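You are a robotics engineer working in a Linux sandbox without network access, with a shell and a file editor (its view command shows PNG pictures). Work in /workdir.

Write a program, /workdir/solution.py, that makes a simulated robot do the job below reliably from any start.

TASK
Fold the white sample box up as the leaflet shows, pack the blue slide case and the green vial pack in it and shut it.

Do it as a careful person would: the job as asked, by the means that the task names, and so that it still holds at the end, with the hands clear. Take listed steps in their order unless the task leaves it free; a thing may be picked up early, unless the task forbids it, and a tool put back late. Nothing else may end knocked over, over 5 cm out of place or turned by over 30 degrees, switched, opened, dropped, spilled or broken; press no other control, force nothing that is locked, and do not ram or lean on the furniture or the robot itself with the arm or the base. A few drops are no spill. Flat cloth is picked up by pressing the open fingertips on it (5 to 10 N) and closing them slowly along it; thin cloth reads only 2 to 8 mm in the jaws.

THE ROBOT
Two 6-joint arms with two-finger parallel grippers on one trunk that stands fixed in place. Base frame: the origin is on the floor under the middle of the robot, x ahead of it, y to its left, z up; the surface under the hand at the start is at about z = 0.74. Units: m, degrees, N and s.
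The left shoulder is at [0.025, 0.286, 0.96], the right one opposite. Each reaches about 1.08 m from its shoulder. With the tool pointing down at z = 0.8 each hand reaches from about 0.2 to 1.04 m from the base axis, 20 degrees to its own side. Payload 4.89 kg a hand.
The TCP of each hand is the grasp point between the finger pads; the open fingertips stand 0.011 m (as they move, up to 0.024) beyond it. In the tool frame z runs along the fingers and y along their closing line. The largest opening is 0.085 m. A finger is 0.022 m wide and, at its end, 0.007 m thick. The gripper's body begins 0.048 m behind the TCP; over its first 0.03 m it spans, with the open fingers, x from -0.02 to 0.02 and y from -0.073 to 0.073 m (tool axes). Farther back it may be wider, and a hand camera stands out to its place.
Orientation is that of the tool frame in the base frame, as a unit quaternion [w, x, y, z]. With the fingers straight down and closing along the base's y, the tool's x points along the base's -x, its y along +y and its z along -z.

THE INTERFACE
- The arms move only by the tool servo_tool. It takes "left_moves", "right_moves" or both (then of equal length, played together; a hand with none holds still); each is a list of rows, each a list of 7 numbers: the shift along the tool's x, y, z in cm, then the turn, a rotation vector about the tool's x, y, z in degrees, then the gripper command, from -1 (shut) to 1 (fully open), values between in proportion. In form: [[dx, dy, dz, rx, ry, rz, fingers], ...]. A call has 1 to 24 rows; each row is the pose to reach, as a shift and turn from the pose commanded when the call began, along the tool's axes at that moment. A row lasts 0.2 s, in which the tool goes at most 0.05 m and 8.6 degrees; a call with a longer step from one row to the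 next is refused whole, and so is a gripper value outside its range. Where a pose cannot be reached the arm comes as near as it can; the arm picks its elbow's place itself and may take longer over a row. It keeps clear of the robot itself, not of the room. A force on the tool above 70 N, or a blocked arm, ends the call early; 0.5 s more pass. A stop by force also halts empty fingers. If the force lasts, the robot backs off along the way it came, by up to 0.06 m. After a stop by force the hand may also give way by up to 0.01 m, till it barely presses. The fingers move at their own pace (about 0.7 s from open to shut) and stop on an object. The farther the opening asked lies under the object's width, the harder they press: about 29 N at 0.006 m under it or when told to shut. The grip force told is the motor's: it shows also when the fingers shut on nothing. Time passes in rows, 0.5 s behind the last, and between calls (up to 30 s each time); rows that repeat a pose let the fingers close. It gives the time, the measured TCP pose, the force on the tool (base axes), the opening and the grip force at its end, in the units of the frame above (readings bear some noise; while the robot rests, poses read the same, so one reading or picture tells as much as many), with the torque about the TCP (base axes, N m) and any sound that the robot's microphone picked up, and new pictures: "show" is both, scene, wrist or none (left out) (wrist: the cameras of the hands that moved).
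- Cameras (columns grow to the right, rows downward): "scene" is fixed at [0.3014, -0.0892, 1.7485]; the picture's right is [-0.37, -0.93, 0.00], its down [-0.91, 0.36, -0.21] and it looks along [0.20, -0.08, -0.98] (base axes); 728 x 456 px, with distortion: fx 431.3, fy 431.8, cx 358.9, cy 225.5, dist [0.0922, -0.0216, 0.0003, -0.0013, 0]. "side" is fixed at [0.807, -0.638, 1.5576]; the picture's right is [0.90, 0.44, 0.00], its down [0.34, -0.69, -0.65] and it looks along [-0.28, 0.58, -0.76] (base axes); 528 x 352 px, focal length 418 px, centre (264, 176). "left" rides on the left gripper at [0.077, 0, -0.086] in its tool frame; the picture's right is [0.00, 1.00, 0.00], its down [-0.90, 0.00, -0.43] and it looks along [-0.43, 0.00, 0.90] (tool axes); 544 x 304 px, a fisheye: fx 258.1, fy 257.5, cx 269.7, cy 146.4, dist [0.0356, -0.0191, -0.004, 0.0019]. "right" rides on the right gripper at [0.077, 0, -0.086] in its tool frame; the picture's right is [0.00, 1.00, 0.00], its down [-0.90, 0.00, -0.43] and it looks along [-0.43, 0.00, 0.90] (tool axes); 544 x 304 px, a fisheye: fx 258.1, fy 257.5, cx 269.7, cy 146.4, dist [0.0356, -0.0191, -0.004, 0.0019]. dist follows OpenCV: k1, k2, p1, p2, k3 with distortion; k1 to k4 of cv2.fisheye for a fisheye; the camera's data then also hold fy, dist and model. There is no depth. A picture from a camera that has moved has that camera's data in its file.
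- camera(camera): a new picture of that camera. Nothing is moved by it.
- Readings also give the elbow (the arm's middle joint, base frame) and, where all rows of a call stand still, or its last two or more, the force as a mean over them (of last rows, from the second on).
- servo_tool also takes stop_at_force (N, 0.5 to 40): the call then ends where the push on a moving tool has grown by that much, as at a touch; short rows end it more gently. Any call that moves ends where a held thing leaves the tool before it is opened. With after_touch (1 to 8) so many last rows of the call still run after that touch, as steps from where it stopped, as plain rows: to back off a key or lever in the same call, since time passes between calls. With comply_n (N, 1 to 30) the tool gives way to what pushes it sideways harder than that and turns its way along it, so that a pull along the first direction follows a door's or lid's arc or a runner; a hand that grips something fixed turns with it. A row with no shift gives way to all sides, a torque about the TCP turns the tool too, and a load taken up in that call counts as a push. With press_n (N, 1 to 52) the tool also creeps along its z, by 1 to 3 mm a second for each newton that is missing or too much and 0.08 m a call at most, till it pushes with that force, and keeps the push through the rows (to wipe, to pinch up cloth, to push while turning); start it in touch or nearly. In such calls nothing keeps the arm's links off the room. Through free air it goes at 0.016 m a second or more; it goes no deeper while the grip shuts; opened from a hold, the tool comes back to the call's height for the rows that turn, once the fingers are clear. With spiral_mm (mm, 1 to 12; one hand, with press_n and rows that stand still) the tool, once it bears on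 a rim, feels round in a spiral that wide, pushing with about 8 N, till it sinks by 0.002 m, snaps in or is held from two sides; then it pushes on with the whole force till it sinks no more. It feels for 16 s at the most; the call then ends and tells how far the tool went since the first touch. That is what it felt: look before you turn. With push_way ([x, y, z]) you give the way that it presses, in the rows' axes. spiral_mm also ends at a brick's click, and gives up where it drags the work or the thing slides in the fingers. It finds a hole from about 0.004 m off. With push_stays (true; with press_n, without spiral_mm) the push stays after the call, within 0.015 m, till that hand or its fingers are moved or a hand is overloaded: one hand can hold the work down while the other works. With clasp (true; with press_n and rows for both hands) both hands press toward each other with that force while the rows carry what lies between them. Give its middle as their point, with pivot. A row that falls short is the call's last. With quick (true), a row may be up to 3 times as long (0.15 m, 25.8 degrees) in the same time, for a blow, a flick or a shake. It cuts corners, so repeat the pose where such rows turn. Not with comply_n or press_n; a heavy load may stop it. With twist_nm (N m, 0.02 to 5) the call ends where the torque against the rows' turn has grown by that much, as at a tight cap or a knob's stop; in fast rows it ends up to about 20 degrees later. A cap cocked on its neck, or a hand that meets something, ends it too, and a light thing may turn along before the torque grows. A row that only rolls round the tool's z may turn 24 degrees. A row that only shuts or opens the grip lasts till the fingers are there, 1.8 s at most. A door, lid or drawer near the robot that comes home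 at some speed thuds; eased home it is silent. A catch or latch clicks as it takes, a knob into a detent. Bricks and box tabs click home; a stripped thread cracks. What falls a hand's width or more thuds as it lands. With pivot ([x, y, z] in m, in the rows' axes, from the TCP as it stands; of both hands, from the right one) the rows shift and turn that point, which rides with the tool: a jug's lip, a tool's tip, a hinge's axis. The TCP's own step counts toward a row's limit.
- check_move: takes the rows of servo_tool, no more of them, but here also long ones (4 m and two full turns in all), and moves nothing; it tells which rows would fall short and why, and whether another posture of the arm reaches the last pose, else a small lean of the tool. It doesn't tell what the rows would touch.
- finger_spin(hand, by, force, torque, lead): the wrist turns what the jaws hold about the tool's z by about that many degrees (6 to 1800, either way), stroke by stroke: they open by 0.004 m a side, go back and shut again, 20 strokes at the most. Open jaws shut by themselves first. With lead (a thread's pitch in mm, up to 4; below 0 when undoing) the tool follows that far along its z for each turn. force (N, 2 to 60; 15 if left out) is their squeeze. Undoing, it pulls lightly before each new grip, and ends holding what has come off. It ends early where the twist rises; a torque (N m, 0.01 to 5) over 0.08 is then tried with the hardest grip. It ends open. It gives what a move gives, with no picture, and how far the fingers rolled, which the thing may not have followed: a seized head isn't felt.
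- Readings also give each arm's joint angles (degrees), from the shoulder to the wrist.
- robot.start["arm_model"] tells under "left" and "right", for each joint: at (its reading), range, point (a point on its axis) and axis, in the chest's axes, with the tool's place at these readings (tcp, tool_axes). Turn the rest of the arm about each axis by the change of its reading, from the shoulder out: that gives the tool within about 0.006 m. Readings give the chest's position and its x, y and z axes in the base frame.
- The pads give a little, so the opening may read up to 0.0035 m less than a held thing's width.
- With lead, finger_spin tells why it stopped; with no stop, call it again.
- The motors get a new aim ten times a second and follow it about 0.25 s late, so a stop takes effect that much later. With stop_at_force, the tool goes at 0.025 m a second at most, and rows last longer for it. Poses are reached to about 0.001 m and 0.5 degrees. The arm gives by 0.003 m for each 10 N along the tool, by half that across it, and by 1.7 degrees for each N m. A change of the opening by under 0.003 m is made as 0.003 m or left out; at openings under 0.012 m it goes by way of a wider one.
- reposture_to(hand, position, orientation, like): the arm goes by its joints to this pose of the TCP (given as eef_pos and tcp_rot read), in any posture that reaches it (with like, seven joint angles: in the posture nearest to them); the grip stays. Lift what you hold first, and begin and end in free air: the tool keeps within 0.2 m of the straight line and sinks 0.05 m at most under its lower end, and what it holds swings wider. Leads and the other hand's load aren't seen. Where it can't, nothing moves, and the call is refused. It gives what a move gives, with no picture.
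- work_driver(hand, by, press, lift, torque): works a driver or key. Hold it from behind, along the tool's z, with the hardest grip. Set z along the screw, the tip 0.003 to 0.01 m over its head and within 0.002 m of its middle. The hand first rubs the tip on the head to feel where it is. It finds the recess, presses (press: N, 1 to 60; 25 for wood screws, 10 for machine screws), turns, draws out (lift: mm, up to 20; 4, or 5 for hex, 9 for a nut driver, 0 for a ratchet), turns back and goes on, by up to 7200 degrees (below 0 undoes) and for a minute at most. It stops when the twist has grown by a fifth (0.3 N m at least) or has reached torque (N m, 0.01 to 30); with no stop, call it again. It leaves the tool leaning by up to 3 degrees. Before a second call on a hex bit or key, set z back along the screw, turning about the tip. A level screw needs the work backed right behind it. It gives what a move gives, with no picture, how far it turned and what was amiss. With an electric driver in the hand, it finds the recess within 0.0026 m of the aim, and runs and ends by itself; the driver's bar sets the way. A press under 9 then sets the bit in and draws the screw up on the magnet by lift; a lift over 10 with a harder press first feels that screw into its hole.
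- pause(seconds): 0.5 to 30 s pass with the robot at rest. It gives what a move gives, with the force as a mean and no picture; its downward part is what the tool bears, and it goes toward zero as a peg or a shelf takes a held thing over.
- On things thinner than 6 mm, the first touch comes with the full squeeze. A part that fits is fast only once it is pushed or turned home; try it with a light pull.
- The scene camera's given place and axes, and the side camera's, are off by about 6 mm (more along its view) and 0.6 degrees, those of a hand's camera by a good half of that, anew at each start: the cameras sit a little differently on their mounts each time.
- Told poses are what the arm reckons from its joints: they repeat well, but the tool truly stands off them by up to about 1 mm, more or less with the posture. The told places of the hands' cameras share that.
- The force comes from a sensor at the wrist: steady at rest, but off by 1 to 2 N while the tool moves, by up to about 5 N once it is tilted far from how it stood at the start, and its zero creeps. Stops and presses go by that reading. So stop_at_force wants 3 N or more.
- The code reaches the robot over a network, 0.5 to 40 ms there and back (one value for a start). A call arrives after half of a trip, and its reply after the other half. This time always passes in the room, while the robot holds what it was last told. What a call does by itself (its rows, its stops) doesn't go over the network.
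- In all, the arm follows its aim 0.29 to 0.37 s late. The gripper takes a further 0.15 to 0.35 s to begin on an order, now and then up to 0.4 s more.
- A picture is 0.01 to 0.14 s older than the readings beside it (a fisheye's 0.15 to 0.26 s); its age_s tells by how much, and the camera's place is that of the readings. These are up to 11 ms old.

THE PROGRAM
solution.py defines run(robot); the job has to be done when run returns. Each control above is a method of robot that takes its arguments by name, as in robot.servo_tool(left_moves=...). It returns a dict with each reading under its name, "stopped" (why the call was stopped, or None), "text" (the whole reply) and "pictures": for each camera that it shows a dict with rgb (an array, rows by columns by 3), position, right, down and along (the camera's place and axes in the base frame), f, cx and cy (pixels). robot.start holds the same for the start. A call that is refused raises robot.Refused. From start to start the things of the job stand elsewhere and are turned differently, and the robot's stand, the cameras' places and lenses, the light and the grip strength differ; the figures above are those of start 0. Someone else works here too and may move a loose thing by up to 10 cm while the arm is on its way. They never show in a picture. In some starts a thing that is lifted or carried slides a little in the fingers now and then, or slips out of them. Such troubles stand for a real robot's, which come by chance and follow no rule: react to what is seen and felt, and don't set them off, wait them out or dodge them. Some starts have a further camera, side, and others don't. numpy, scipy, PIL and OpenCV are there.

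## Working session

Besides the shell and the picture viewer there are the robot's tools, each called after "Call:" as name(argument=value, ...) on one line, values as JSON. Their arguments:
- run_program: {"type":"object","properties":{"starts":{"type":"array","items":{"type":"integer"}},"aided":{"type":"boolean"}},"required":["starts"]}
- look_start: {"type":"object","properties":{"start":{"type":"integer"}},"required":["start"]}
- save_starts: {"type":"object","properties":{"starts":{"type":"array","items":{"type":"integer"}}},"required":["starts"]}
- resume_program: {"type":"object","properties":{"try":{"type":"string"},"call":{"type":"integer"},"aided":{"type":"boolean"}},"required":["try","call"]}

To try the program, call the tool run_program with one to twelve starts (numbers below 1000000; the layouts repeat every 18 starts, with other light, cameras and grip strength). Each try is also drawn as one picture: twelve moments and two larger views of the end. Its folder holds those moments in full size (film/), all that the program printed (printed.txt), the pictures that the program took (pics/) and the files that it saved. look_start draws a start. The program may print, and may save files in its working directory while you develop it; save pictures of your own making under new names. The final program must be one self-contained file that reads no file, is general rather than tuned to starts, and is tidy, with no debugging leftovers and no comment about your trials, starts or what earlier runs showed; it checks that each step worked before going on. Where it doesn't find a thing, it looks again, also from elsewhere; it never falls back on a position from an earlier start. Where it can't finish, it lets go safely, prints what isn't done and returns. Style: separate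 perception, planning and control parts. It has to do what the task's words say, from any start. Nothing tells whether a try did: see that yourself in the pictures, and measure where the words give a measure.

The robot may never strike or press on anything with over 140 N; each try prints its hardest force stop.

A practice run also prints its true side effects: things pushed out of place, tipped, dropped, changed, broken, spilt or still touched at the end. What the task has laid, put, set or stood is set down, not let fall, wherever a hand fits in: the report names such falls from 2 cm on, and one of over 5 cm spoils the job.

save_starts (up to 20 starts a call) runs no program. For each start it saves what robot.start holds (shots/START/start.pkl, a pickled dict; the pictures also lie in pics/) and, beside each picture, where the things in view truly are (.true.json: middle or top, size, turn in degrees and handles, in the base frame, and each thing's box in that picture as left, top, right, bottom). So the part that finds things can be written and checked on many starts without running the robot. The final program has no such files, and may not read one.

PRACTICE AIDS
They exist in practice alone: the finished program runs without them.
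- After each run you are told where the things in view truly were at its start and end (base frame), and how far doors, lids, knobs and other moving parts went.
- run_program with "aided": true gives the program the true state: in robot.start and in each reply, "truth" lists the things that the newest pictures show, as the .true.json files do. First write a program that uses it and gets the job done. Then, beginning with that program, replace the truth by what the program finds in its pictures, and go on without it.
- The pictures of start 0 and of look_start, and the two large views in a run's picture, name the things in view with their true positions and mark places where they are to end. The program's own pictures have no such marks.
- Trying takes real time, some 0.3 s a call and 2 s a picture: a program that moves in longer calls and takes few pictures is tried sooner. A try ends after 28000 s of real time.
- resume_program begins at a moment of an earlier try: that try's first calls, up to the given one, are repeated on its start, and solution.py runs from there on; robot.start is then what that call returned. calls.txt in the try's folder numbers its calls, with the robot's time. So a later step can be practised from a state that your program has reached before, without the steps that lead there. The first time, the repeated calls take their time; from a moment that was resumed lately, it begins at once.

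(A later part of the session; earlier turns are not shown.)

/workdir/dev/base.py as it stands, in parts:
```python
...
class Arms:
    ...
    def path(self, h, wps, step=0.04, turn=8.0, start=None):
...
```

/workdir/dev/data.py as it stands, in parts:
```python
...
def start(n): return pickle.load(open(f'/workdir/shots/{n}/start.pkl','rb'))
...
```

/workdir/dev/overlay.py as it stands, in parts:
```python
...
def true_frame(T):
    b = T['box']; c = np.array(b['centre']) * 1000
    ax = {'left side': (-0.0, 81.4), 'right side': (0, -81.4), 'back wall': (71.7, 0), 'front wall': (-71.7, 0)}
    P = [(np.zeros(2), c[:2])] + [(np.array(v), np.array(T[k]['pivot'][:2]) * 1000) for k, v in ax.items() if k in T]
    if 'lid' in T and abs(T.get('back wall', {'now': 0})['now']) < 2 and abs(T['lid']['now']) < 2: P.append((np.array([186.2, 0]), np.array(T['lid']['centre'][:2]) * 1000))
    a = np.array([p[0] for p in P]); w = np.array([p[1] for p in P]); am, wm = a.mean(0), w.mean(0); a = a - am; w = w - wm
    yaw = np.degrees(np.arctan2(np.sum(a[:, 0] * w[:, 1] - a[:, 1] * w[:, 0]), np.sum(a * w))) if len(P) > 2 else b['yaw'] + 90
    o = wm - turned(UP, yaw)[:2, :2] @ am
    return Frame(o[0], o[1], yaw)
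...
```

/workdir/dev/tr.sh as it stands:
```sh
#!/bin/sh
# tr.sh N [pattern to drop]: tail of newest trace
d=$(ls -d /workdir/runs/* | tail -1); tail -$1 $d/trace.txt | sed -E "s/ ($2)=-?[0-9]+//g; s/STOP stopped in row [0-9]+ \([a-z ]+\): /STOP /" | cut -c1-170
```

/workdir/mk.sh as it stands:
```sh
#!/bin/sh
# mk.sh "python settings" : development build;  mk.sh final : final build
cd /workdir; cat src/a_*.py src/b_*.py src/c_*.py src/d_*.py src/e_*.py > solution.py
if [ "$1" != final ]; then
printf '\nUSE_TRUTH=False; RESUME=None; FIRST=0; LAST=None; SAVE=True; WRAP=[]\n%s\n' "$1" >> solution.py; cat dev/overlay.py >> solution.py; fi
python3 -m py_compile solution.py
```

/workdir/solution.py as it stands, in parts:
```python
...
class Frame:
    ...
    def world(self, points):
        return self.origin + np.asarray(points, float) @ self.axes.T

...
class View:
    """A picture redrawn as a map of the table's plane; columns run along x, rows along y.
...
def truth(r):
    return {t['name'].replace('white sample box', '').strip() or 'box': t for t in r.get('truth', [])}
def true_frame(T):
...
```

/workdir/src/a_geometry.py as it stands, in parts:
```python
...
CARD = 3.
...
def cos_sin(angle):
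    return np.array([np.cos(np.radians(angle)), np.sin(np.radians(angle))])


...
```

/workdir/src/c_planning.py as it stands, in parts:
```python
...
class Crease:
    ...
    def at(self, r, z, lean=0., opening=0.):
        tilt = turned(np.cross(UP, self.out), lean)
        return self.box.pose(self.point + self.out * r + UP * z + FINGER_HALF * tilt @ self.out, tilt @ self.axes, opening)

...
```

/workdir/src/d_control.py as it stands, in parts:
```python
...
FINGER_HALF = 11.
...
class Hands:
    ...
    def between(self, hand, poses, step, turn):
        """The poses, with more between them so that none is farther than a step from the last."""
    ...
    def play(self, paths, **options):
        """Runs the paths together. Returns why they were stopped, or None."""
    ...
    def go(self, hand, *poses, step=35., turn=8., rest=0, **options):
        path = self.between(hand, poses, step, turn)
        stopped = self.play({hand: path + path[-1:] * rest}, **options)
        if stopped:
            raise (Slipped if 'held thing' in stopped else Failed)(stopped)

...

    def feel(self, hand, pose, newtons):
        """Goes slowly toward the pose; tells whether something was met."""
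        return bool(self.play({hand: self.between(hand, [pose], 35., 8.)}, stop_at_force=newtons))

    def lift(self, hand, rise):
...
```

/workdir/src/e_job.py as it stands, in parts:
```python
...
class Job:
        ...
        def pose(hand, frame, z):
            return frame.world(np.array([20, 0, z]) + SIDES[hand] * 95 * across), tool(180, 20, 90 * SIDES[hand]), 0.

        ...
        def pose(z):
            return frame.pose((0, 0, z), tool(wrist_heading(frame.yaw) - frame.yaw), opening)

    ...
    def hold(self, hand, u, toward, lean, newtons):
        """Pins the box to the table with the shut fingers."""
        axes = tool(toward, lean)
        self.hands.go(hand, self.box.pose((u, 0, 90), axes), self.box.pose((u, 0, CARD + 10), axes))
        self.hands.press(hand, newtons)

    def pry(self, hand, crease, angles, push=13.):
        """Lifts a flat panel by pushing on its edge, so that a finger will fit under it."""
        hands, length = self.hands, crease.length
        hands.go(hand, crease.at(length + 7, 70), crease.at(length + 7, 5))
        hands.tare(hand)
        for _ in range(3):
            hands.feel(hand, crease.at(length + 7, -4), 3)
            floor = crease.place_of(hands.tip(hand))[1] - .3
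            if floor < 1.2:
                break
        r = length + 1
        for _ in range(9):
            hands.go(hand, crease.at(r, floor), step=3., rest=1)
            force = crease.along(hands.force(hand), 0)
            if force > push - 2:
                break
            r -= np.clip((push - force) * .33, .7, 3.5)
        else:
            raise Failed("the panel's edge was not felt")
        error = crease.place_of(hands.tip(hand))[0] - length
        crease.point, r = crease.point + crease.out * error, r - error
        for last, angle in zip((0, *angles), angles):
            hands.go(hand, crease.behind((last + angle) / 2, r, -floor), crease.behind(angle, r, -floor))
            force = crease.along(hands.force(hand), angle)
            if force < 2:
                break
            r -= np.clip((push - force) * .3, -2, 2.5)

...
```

View /workdir/runs/037_start0/film.png

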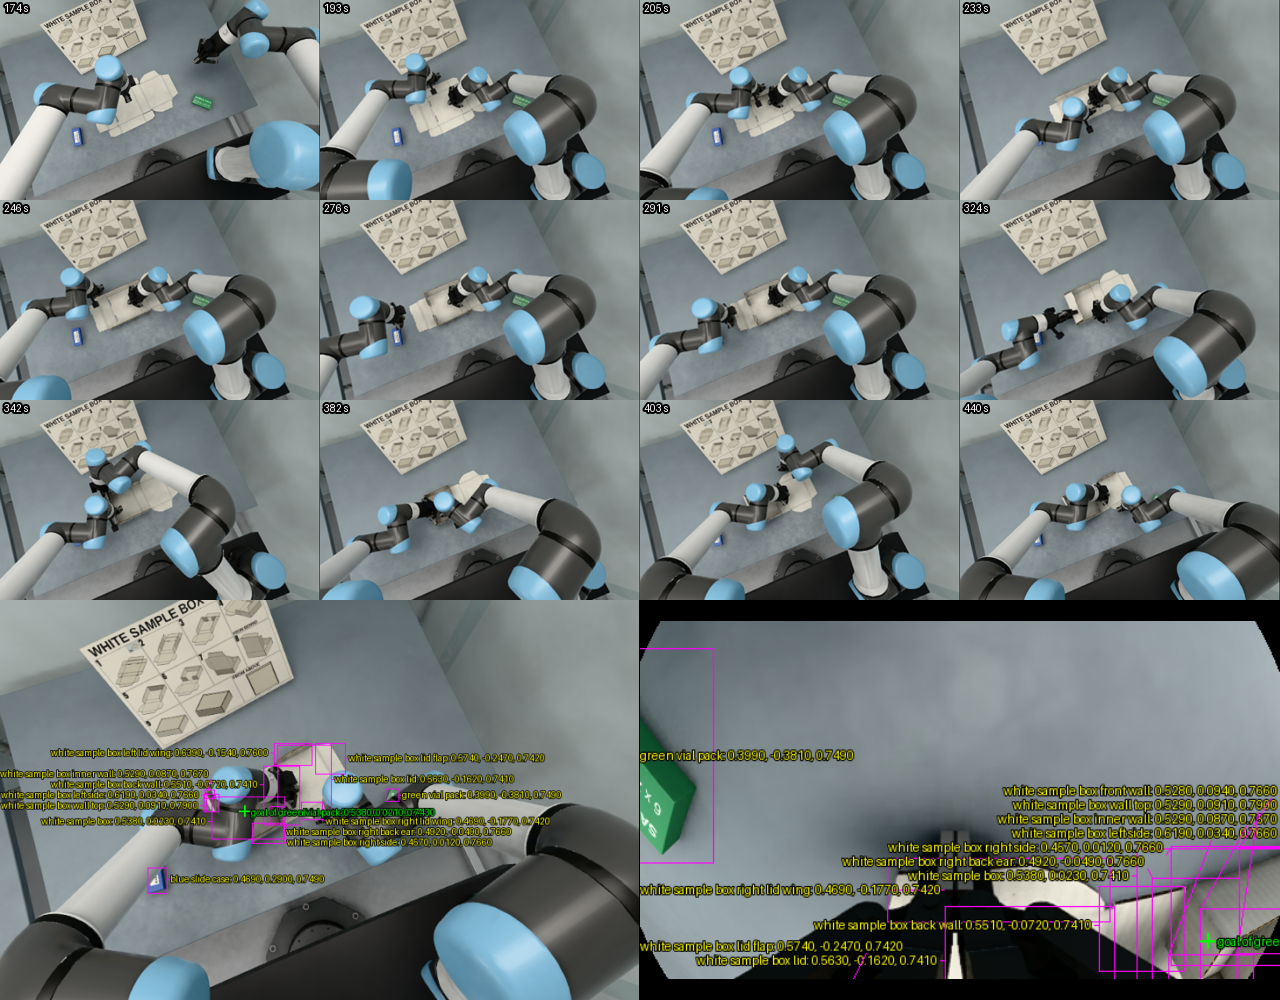

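```bash
cd /workdir && grep -E "^c(5[67]|7[23]) " runs/037*/trace.txt; grep -n "force on the tool passed" runs/*/trace.txt runs/*/printed.txt | cut -c1-250 | head; sed -n '218,224p' runs/037*/calls.txt; cat dev/e13.py | cut -c1-220 | head -42
```

```text
c56 401s r [208.1, 135.3, 5.0] F[-0.2, -0.8, 0.5] w0 Ls=89 Rs=90 Lbe=94 Rbe=96 fw=90 wt=82 iw=97
c57 402s r [208.2, 136.1, 0.4] F[-0.4, 0.2, 2.1] w0 Ls=89 Rs=90 Lbe=94 Rbe=96 fw=90 wt=82 iw=97 STOP stopped in row 1 (right hand): the force on the tool changed
c72 430s r [207.5, -135.9, 5.9] F[-0.4, -0.7, 0.8] w0 Ls=89 Rs=90 Lbe=94 Rbe=96 fw=90 wt=82 iw=97 Lw=90
c73 431s r [208.0, -134.9, 0.4] F[-0.3, -0.9, 2.7] w0 Ls=89 Rs=90 Lbe=94 Rbe=96 fw=90 wt=82 iw=97 Lw=90 STOP stopped in row 1 (right hand): the force on the tool passed 
runs/037_start0/trace.txt:66:c73 431s r [208.0, -134.9, 0.4] F[-0.3, -0.9, 2.7] w0 Ls=89 Rs=90 Lbe=94 Rbe=96 fw=90 wt=82 iw=97 Lw=90 STOP stopped in row 1 (right hand): the force on the tool passed 
runs/018_start3/printed.txt:11:!! left 21.8 stopped in row 4 (left hand): the force on the tool passed its limit a
runs/018_start3/printed.txt:15:!! left 26.8 stopped in row 2 (left hand): the force on the tool passed its limit a
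218 427.4 s servo_tool
219 427.4 s camera
220 429.9 s servo_tool
221 431.0 s servo_tool
222 432.2 s servo_tool
223 433.4 s servo_tool
224 434.4 s servo_tool
def lid_point(beta, r):
    c, s = cs(beta); return (71.3 - r * c + 1.5 * s, 49.4 + r * s + 1.5 * c)

def run(robot):
    H = Hands(robot); B = true_frame(robot.start); h = 'right'
    release(H, 'left', 70)
    H.go('left', B.pose((-20, 0, 100), tool(180, 25)))
    hold(H, B, 'left', -20, 0, 180, lean=25, newtons=25)
    C = Crease(B, (71.6, 0), 0, 181, tool(0))
    HIDE.extend('Ls Rs Lfe Rfe fw wt iw'.split())
    def chain(bw, lid, r, flap=None):
        p = np.array([0, 1.5]) + 47.9 * cs(bw); a = bw + lid
        if flap is not None: p = p + 133.1 * cs(a); a += flap
        return p + r * cs(a) + 1.5 * cs(a - 90)
    H.go(h, C.at(225, 60, 35), C.at(215, 17, 35), C.at(196, 17, 35))
    H.go(h, *[C.at(*chain(a, a, 19, 50 + 0.3 * a), 35) for a in np.linspace(0, 22, 9)[1:]]); rep(H, B, 'raise', h)
    H.wait(3); rep(H, B, 'raise', h)
    H.go(h, *[C.at(*chain(a, a, 19, 50), 35) for a in (16, 10)], C.at(225, 70, 40), C.at(215, 20, 45)); rep(H, B, 'rest', h)
    H.go(h, C.at(170, 20, 45)); rep(H, B, 'under', h)
    for a in ((16, 16, 110), (25, 25, 110), (35, 28, 100), (50, 28, 75), (70, 28, 60), (92, 25, 55)):
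        p = chain(*a)
        H.go(h, C.at(p[0], p[1] - max(0, 45 - a[0] - a[1]) * 0.4, 45), step=10); rep(H, B, f'raise {a}', h)
    H.wait(3)
    H.go(h, C.at(30, 90, 45), C.at(100, 80, 45), C.at(140, 100, 45), show='both'); rep(H, B, 'raised', h)
    release(H, 'left', 80)
    F = Crease(B, (-73.3, 0), 180, 0, tool(180))
    H.go('left', F.at(15, 80, 45), F.at(10, 46, 45), F.at(0, 46, 45)); rep(H, B, 'stop', 'left')
    H.go(h, span(B, (215, 60), (178, 110), 0), span(B, (195, 40), (160, 90), 0), span(B, (150, 48), (115, 98), 0))
    for beta, low in ((90, (105, 53)), (70, (85, 48)), (55, (76, 42)), (44, (74.5, 37)), (34, (74.5, 33)), (24, (74.5, 30))):
        H.move(h, span(B, low, lid_point(beta, 55), 0), step=8, turn=5, rest=1); rep(H, B, f'beta {beta} w {H.width(h):.0f}', h)
    H.go('left', F.at(22, 50, 30), F.at(28, 72, 0), show='both'); rep(H, B, 'ready', 'left')
    for r, z in ((15, 72), (9, 63), (3, 56), (-5, 56), (-12.5, 56)):
        H.go('left', F.at(r, z), step=4); rep(H, B, f'tuck', 'left')
    for beta in (17, 10):
        H.move(h, span(B, (74.5, 25), lid_point(beta, 55), 0), step=2, turn=2, rest=1); rep(H, B, f'beta {beta} w {H.width(h):.0f}', h)
    H.go('left', F.at(10, 58), F.at(10, 100), show='both'); rep(H, B, 'left off', 'left')
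    H.go('left', F.at(-45, 100), F.at(-45, 75)); 
    H.go('left', F.at(-45, 48), stop_at_force=12); rep(H, B, 'pressed', 'left')
    H.wait(3)
    H.move(h, span(B, (95, 35), (30, 85), 0), span(B, (150, 80), (85, 130), 0)); rep(H, B, 'right off', h)
    H.go('left', F.at(-45, 100), F.at(40, 160), show='both'); rep(H, B, 'left off', 'left')
    H.wait(20); rep(H, B, 'end', 'left')
```

```bash
cd /workdir && python3 - <<'E'
p='src/d_control.py'; s=open(p).read()
s=s.replace('''    def feel(self, hand, pose, newtons):
        """Goes slowly toward the pose; tells whether something was met."""
        return bool(self.play({hand: self.between(hand, [pose], 35., 8.)}, stop_at_force=newtons))
''','''    def feel(self, hand, pose, newtons, step=1.2):
        """Goes slowly toward the pose; tells whether something was met."""
        return bool(self.play({hand: self.between(hand, [pose], step, 8.)}, stop_at_force=newtons))
''')
open(p,'w').write(s)
p='src/e_job.py'; s=open(p).read()
s=s.replace("""        self.hands.go(hand, self.box.pose((u, 0, 90), axes), self.box.pose((u, 0, CARD + 10), axes))
""","""        touch = CARD + FINGER_HALF * cos_sin(lean)[1]
        self.hands.go(hand, self.box.pose((u, 0, 90), axes), self.box.pose((u, 0, touch + 12), axes), self.box.pose((u, 0, touch + 4), axes))
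        self.hands.feel(hand, self.box.pose((u, 0, touch - 4), axes), 4)
""")
s=s.replace("hands.go(hand, crease.at(length + 7, 70), crease.at(length + 7, 5))","hands.go(hand, crease.at(length + 7, 70), crease.at(length + 7, 12), crease.at(length + 7, 4))")
s=s.replace("hands.feel(hand, crease.at(length + 7, -4), 3)","hands.feel(hand, crease.at(length + 7, -4), 3, .8)")
open(p,'w').write(s)
E
./mk.sh "USE_TRUTH=True; RESUME='031_start0'; FIRST=7; LAST=11; WRAP=['seat_tabs','fold_ear','fold_panel','move_item']"
```

```text
(no output)
```

Call:
resume_program(try="037_start0", call=197, aided=true)

```text
start 0: the program ran to its end; ended at 598 s after 104 calls; force stops 1, the hardest at 74 N; side effects: sp box front is still touched; sp box lid is still touched; picture: runs/038_start0/film.png
truly, at the start (base frame, m): white sample box middle [0.448, -0.075, 0.741], turned -95.0 degrees; blue slide case middle [0.475, 0.128, 0.749], turned 173.0 degrees; white sample box inside top [0.45, -0.075, 0.743], turned -95.0 degrees; green vial pack middle [0.47, -0.372, 0.749], turned -134.0 degrees; white sample box right back ear middle [0.533, -0.189, 0.741], turned to 0.0 degrees (shut 90.0, open 0.0); white sample box right side middle [0.438, -0.18, 0.741], turned to -0.0 degrees (shut 90.0, open 0.0); white sample box right lid wing middle [0.628, -0.187, 0.741], turned to 0.0 degrees (shut 90.0, open 0.0); white sample box left back ear middle [0.553, 0.021, 0.741], turned to 0.0 degrees (shut 90.0, open 0.0); white sample box left lid wing middle [0.646, 0.002, 0.741], turned to 0.0 degrees (shut 90.0, open 0.0); white sample box left side middle [0.458, 0.031, 0.741], turned to -0.0 degrees (shut 90.0, open 0.0); white sample box right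 front ear middle [0.341, -0.171, 0.741], turned to -0.0 degrees (shut 90.0, open 0.0); white sample box lid middle [0.634, -0.092, 0.741], turned to -0.0 degrees (shut 90.0, open 0.0); white sample box back wall middle [0.544, -0.084, 0.741], turned to -0.0 degrees (shut 90.0, open 0.0); box leaflet middle [0.916, -0.014, 0.873], turned -80.0 degrees; white sample box lid flap middle [0.719, -0.1, 0.741], turned to 0.0 degrees (shut 90.0, open 0.0); white sample box left front ear middle [0.361, 0.04, 0.741], turned to -0.0 degrees (shut 90.0, open 0.0)
truly, at the end (base frame, m): white sample box middle [0.573, 0.071, 0.741], turned -144.0 degrees; blue slide case middle [0.542, 0.052, 0.752], turned 126.0 degrees; white sample box inside top [0.574, 0.07, 0.743], turned -144.0 degrees; green vial pack middle [0.555, 0.04, 0.77], turned 96.0 degrees; white sample box wall top middle [0.534, 0.126, 0.79], turned to 82.2 degrees (shut 90.0, open 0.0); white sample box front wall middle [0.532, 0.129, 0.766], turned to 90.0 degrees (shut 90.0, open 0.0); white sample box inner wall middle [0.536, 0.123, 0.767], turned to 96.8 degrees (shut 90.0, open 0.0); white sample box left front ear middle [0.576, 0.157, 0.766], turned to 90.2 degrees (shut 90.0, open 0.0); white sample box right front ear middle [0.491, 0.095, 0.766], turned to 90.3 degrees (shut 90.0, open 0.0); white sample box lid flap middle [0.683, -0.081, 0.898], turned to 49.2 degrees (shut 90.0, open 0.0); white sample box lid middle [0.66, -0.048, 0.828], turned to 0.6 degrees (shut 90.0, open 0.0); white sample box left lid wing middle [0.715, 0.007, 0.842], turned to 89.9 degrees (shut 90.0, open 0.0); white sample box right lid wing middle [0.59, -0.084, 0.842], turned to 88.7 degrees (shut 90.0,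 open 0.0); white sample box left side middle [0.64, 0.119, 0.766], turned to 88.8 degrees (shut 90.0, open 0.0); white sample box right side middle [0.507, 0.023, 0.766], turned to 88.8 degrees (shut 90.0, open 0.0); white sample box back wall middle [0.625, 0.0, 0.76], turned to 48.7 degrees (shut 90.0, open 0.0)
truly, parts that move: white sample box right back ear turns from 90 (shut) to 0 (open) degrees: 0 at the start, -0.4 to 164.9 on the way, 82.4 at the end; white sample box right side turns from 90 (shut) to 0 (open) degrees: -0 at the start, -0 to 90 on the way, 88.8 at the end; white sample box right lid wing turns from 90 (shut) to 0 (open) degrees: 0 at the start, 0 to 151.6 on the way, 88.7 at the end; white sample box left back ear turns from 90 (shut) to 0 (open) degrees: 0 at the start, -1.1 to 162.2 on the way, 93.6 at the end; white sample box left lid wing turns from 90 (shut) to 0 (open) degrees: 0 at the start, 0 to 153.9 on the way, 89.9 at the end; white sample box left side turns from 90 (shut) to 0 (open) degrees: -0 at the start, -0 to 88.8 on the way, 88.8 at the end; white sample box right front ear turns from 90 (shut) to 0 (open) degrees: -0 at the start, -0 to 99.6 on the way, 90.3 at the end; white sample box lid turns from 90 (shut) to 0 (open) degrees: -0 at the start, -0.5 to 13.8 on the way, 0.6 at the end
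  fit ([0.6, 0.7], np.float64(0.0)) 429s c21 fold_panel Ls=89 Rs=90 Lbe=94 Rbe=96 fw=90 wt=82 iw=97 Lw=90 box[0, 1],-0
  fit ([0.8, 0.4], np.float64(-0.0)) 461s c39 fold_panel Rw=89 box[0, 2],1
  fit ([0.5, 0.3], np.float64(0.1)) 488s c57 fold_panel flap=49 box[0, 0],-0
488s c57 == 7 crease the lid's wings and flap  box[0, 0],-0
  fit ([-1.3, 1.2], np.float64(-0.0)) 524s c71 == 8 raise the back wall and the lid Lfe=90 Rfe=90 bw=43 box[-1, 0],0
  fit ([5.7, -1.2], np.float64(0.2)) 553s c85 move_item  box[6, 0],0
578s c97 move_item Rbe=82 bw=28 box[-29, 47],30
578s c97 == 9 pack the slide case and the vial pack  box[-29, 47],30
  fit None 598s c104 FAILED in shut the lid: stopped in row 2 (right hand): the force on the tool passed its limit at 74 N (the readings are from after the stop); the commanded pose is now the measured one bw=49 box[-10, 0],1
```

```bash
cd /workdir && dev/tr.sh 36 "Lbe|Lfe|Rfe|Ls|Rs|fw|wt|iw|Lw|Rw|flap" | head -30
```

```text
c60 492s l [-25.3, -0.3, 11.6] F[2.2, -1.6, 0.9] w0 Rbe=96 STOP the force on the tool changed 
c61 494s l [-25.2, 0.2, 8.8] F[3.9, -3.2, 23.2] w0 Rbe=96
c62 496s r [200.8, -1.8, 169.9] F[-0.4, -0.4, 0.3] w0 Rbe=96
c64 498s r [276.8, 0.8, 10.5] F[0.1, -1.4, -0.1] w0 Rbe=96
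c65 504s r [178.5, 0.3, 160.9] F[0.6, -1.5, -0.1] w0 Rbe=96 bw=43 lid=14
c67 510s r [229.2, -0.3, 14.2] F[-0.2, -1.5, -0.5] w0
c68 515s r [72.0, 0.2, 86.2] F[1.5, -2.4, 0.3] w0 Rbe=96 bw=91 lid=9
c70 522s r [342.0, 0.5, 116.7] F[-0.7, -1.0, 0.1] w0 Rbe=96 bw=43
c71 524s l [-21.2, 2.2, 89.7] F[2.3, -1.0, 0.3] w0 Rbe=96 bw=43
c72 527s l [-20.2, 0.0, 189.7] F[0.8, -0.1, -1.7] w0 Rbe=96
c74 532s l [-497.8, -95.7, 250.9] F[1.2, -0.2, -1.3] w0 r [538.5, -176.6, 249.7] F[-0.5, 0.0, 0.7] w0
c76 536s l [-266.0, -43.8, 80.6] F[-0.4, -0.1, -0.2] w65 Rbe=96 bw=43
c78 537s l [-264.6, -45.0, 28.3] F[0.5, -0.6, -0.5] w65 Rbe=96 bw=43
c79 540s l [-264.2, -44.3, 11.7] F[0.8, -0.4, 0.1] w65 Rbe=96 bw=43
c80 543s l [-264.7, -45.4, 5.6] F[0.5, -0.0, -0.4] w39 Rbe=96 bw=43
c81 546s l [1.6, -33.2, 78.1] F[0.4, -0.4, -1.5] w39 Rbe=96 bw=43
c82 547s l [1.7, -34.2, 16.6] F[0.7, 0.4, -0.9] w39 Rbe=96 bw=43
c83 550s l [1.5, -33.7, 8.5] F[1.2, 0.0, 0.1] w39 Rbe=96 bw=43 STOP the force on the tool changed 
c84 551s l [1.5, -33.7, 10.1] F[0.9, 0.0, -0.2] w45 Rbe=96 bw=43
c85 553s l [1.5, -33.6, 90.7] F[1.2, 0.1, -1.0] w45 Rbe=96 bw=43
c86 557s l [-497.8, -95.8, 251.7] F[1.3, 0.2, -1.3] w0 r [538.9, -177.1, 249.8] F[-0.3, -0.6, 0.7] w0
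c88 561s r [399.2, -167.3, 80.1] F[-0.5, -0.3, 0.8] w76 Rbe=96 bw=43
c90 562s r [400.1, -166.6, 28.8] F[-0.3, -0.4, 0.4] w76 Rbe=96 bw=43
c91 565s r [400.2, -166.6, 11.3] F[-0.6, -0.5, 0.7] w76 Rbe=96 bw=43
c92 568s r [400.3, -166.6, 3.6] F[-0.5, -0.5, 1.1] w49 Rbe=96 bw=43
c93 573s r [0.1, 23.5, 77.9] F[-0.1, -0.6, 0.1] w49 Rbe=95 bw=43
c94 574s r [-0.0, 27.4, 20.8] F[-1.7, 0.1, 13.6] w49 Rbe=82 bw=28
c95 574s r [1.1, 26.8, 20.6] F[-1.3, 0.5, 2.6] w49 Rbe=82 bw=28 STOP the force on the tool changed
c96 576s r [1.8, 25.6, 22.6] F[-0.3, 0.0, 1.0] w56 Rbe=82 bw=28
c97 578s r [2.0, 26.0, 102.9] F[-0.6, -0.6, 0.5] w56 Rbe=82 bw=28
```

View /workdir/runs/038_start0/film.png

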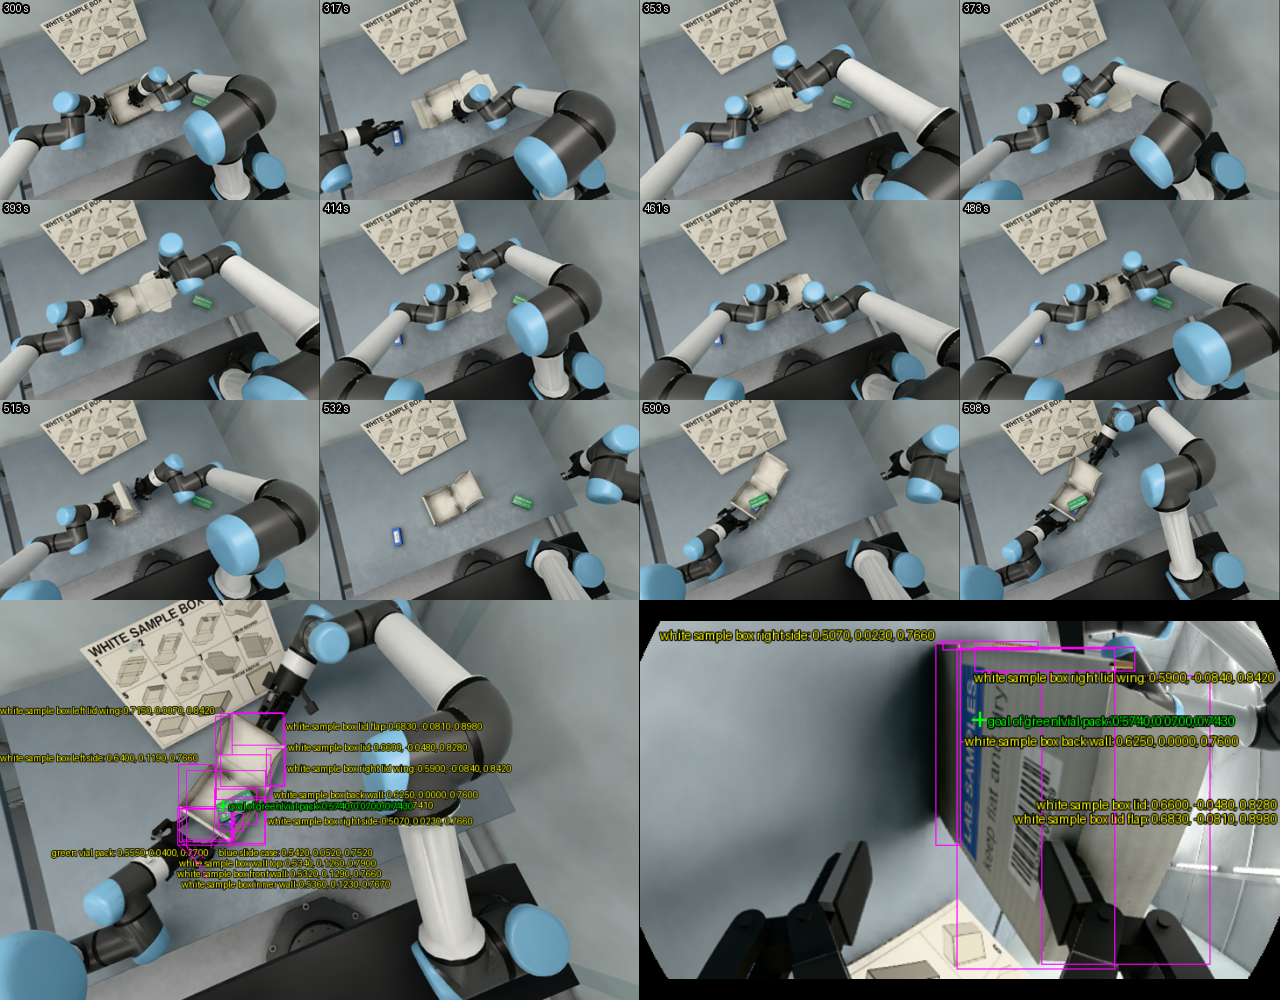

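```bash
cd /workdir && cat > dev/lg.py <<'E'
import pickle, sys, glob, numpy as np
sys.path.insert(0,'/workdir')
def load(run):
    d=glob.glob(f'/workdir/runs/{run}*')[0]
    return pickle.load(open(d+'/log.pkl','rb'))
E
python3 - <<'E'
import sys; sys.path.insert(0,'/workdir/dev'); from lg import *
import solution as S
L=load('038')
for e in L['log']:
    T=S.truth(e)
    if 'box' in T:
        t=S.true_frame(T); print(e['call'],e['camera'],np.round([t.x,t.y,t.yaw],1),T['box']['centre'],T['box']['yaw'],[k for k in ('left side','right side','back wall','front wall','lid') if k in T], T.get('back wall',{}).get('pivot'))
E
```

```text
7 right [534.9  19.5 -86.2] [0.535, 0.019, 0.742] -176.0 ['left side', 'right side', 'back wall', 'front wall', 'lid'] [0.54, -0.052, 0.742]
23 right [535.8  19.1 -86.6] [0.536, 0.019, 0.742] -177.0 ['left side', 'right side', 'back wall', 'front wall', 'lid'] [0.54, -0.052, 0.742]
41 right [537.5  18.8 -85.6] [0.537, 0.019, 0.742] -176.0 ['left side', 'right side', 'back wall', 'front wall', 'lid'] [0.543, -0.053, 0.742]
63 right [534.8  23.8 -85.7] [0.535, 0.024, 0.741] -176.0 ['left side', 'right side', 'back wall', 'front wall'] [0.54, -0.048, 0.741]
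73 left [534.6  30.8 -85.6] [0.535, 0.025, 0.741] -176.0 ['left side', 'right side', 'front wall', 'lid'] None
75 scene [535.  25. -86.] [0.535, 0.025, 0.741] -176.0 [] None
77 left [535.2  24.6 -85.5] [0.535, 0.025, 0.741] -176.0 ['left side', 'right side', 'back wall', 'front wall'] [0.541, -0.047, 0.741]
87 scene [535.  25. -86.] [0.535, 0.025, 0.741] -176.0 [] None
89 right [535.1  24.7 -85.3] [0.535, 0.025, 0.741] -176.0 ['right side', 'back wall', 'lid'] [0.541, -0.047, 0.741]
100 left [579.   63.4 -55.1] [0.579, 0.063, 0.741] -145.0 ['left side', 'right side', 'back wall', 'front wall', 'lid'] [0.62, 0.005, 0.741]
```

```bash
cd /workdir && sed -i "s/if 'lid' in T and abs(T.get('back wall', {'now': 0})\['now'\]) < 2/if 'lid' in T and abs(T.get('back wall', {'now': 9})['now']) < 2/" dev/overlay.py && cat dev/data.py && python3 - <<'E'
import json,pickle
for n in range(18):
    d=json.load(open(f'/workdir/shots/{n}/pics/000_scene.true.json')); d = d if isinstance(d,list) else d.get('things',d)
    T={t['name']:t for t in d}
    st=pickle.load(open(f'/workdir/shots/{n}/start.pkl','rb'))
    b=T.get('white sample box'); f=lambda k:(lambda t: (round(t['centre'][0]*1000),round(t['centre'][1]*1000),round(t['centre'][2]*1000),t.get('yaw')) if t else None)(T.get(k))
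    print(n, f('white sample box')[:3], b['yaw']+90, f('blue slide case'), f('green vial pack'), f('box leaflet'), 'side' in st['pictures'], [round(v,2) for v in st['chest position']])
E
```

```text
import json, pickle, numpy as np
def start(n): return pickle.load(open(f'/workdir/shots/{n}/start.pkl','rb'))
def things(n):
    import glob; T={}
    for f in sorted(glob.glob(f'/workdir/shots/{n}/pics/*.true.json')):
        t=json.load(open(f)); t=t if isinstance(t,list) else t['things']
        for x in t: T[x['name']]=x
    return T
0 (448, -75, 741) -5.0 (475, 128, 749, 173.0) (470, -372, 749, -134.0) (916, -14, 873, -80.0) True [0.0, -0.0, 0.96]
1 (495, 45, 741) -38.0 (475, 325, 749, 160.0) (518, -324, 749, -105.0) None True [0.0, 0.0, 0.96]
2 (510, -10, 741) -6.0 (439, 215, 749, 172.0) (479, -236, 749, -159.0) (897, 75, 873, -85.0) True [0.0, -0.0, 0.96]
3 (560, -13, 741) 267.0 (461, 237, 749, 159.0) (355, -183, 749, -153.0) None True [0.0, 0.0, 0.96]
4 (564, 65, 741) -55.0 (526, 289, 749, -176.0) (524, -239, 749, 56.0) None True [-0.0, -0.0, 0.96]
5 (560, -132, 741) 45.0 (420, 91, 749, 144.0) (545, -414, 749, -57.0) None True [-0.0, 0.0, 0.96]
6 (580, 63, 741) 48.0 (498, 264, 749, 35.0) (357, -254, 749, -39.0) None True [0.0, -0.0, 0.96]
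7 (600, -149, 741) 266.0 (496, 315, 749, 119.0) (392, -266, 749, 27.0) None True [0.0, 0.0, 0.96]
8 (589, -46, 741) -10.0 (687, 228, 749, 134.0) (527, -272, 749, -160.0) None True [0.0, -0.0, 0.96]
9 (599, -193, 741) 191.0 (624, 234, 749, -110.0) (501, -417, 749, -129.0) (941, -109, 873, -79.0) True [0.0, 0.0, 0.96]
10 (484, -17, 741) -9.0 (555, 286, 749, 113.0) (468, -258, 749, 156.0) (923, 131, 873, -75.0) True [-0.0, -0.0, 0.96]
11 (448, 9, 741) -8.0 (478, 272, 749, -42.0) (348, -232, 749, 99.0) (930, -98, 873, -77.0) True [0.0, 0.0, 0.96]
12 (444, -48, 741) -42.0 (358, 222, 749, 143.0) (394, -340, 749, -83.0) (905, 16, 873, -101.0) True [-0.0, -0.0, 0.96]
13 (573, 31, 741) -59.0 (556, 298, 749, 164.0) (494, -305, 749, 109.0) None True [0.0, 0.0, 0.96]
14 (421, -4, 741) -3.0 (436, 270, 749, 121.0) (404, -219, 749, -103.0) (895, -101, 873, -80.0) True [0.0, 0.0, 0.96]
15 (517, 46, 741) -31.0 (443, 277, 749, 47.0) (419, -228, 749, 138.0) (945, 174, 873, -96.0) True [-0.0, 0.0, 0.96]
16 (435, 20, 741) -89.0 (359, 304, 749, -116.0) (330, -343, 749, -102.0) (799, 65, 873, -76.0) True [0.0, -0.0, 0.96]
17 (560, 9, 741) -56.0 (528, 273, 749, -155.0) (445, -277, 749, -122.0) None True [0.0, 0.0, 0.96]
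```

```bash
cd /workdir && ./mk.sh "" && cat > dev/t3.py <<'E'
import sys; sys.path.insert(0,'/workdir/dev'); from lg import *
import solution as S, cv2
tiles=[]
for run,calls in (('031',(66,82,98,108,128)),('037',(41,55,71)),('038',(41,63,73,77))):
    L=load(run); M=load('031')['mounts']
    for e in L['log']:
        if e['call'] in calls and e['camera']!='scene':
            t=S.true_frame(S.truth(e)); v=S.View(e['camera'],e['picture'],M[e['camera']],t.world((58,0,0)),320,2)
            tone=v.tone('card'); a=np.clip(v.rgb,0,255).astype(np.uint8); b=np.repeat(np.clip(tone*100+80,0,255).astype(np.uint8)[...,None],3,2)*v.seen[...,None]
            tiles.append(np.vstack([a[:,40:280],b[:,40:280]]))
rows=[np.hstack(tiles[i:i+6]) for i in (0,6)]
cv2.imwrite('dev/m1.png',np.vstack(rows)[...,::-1])
E
python3 dev/t3.py
```

```text
(no output)
```

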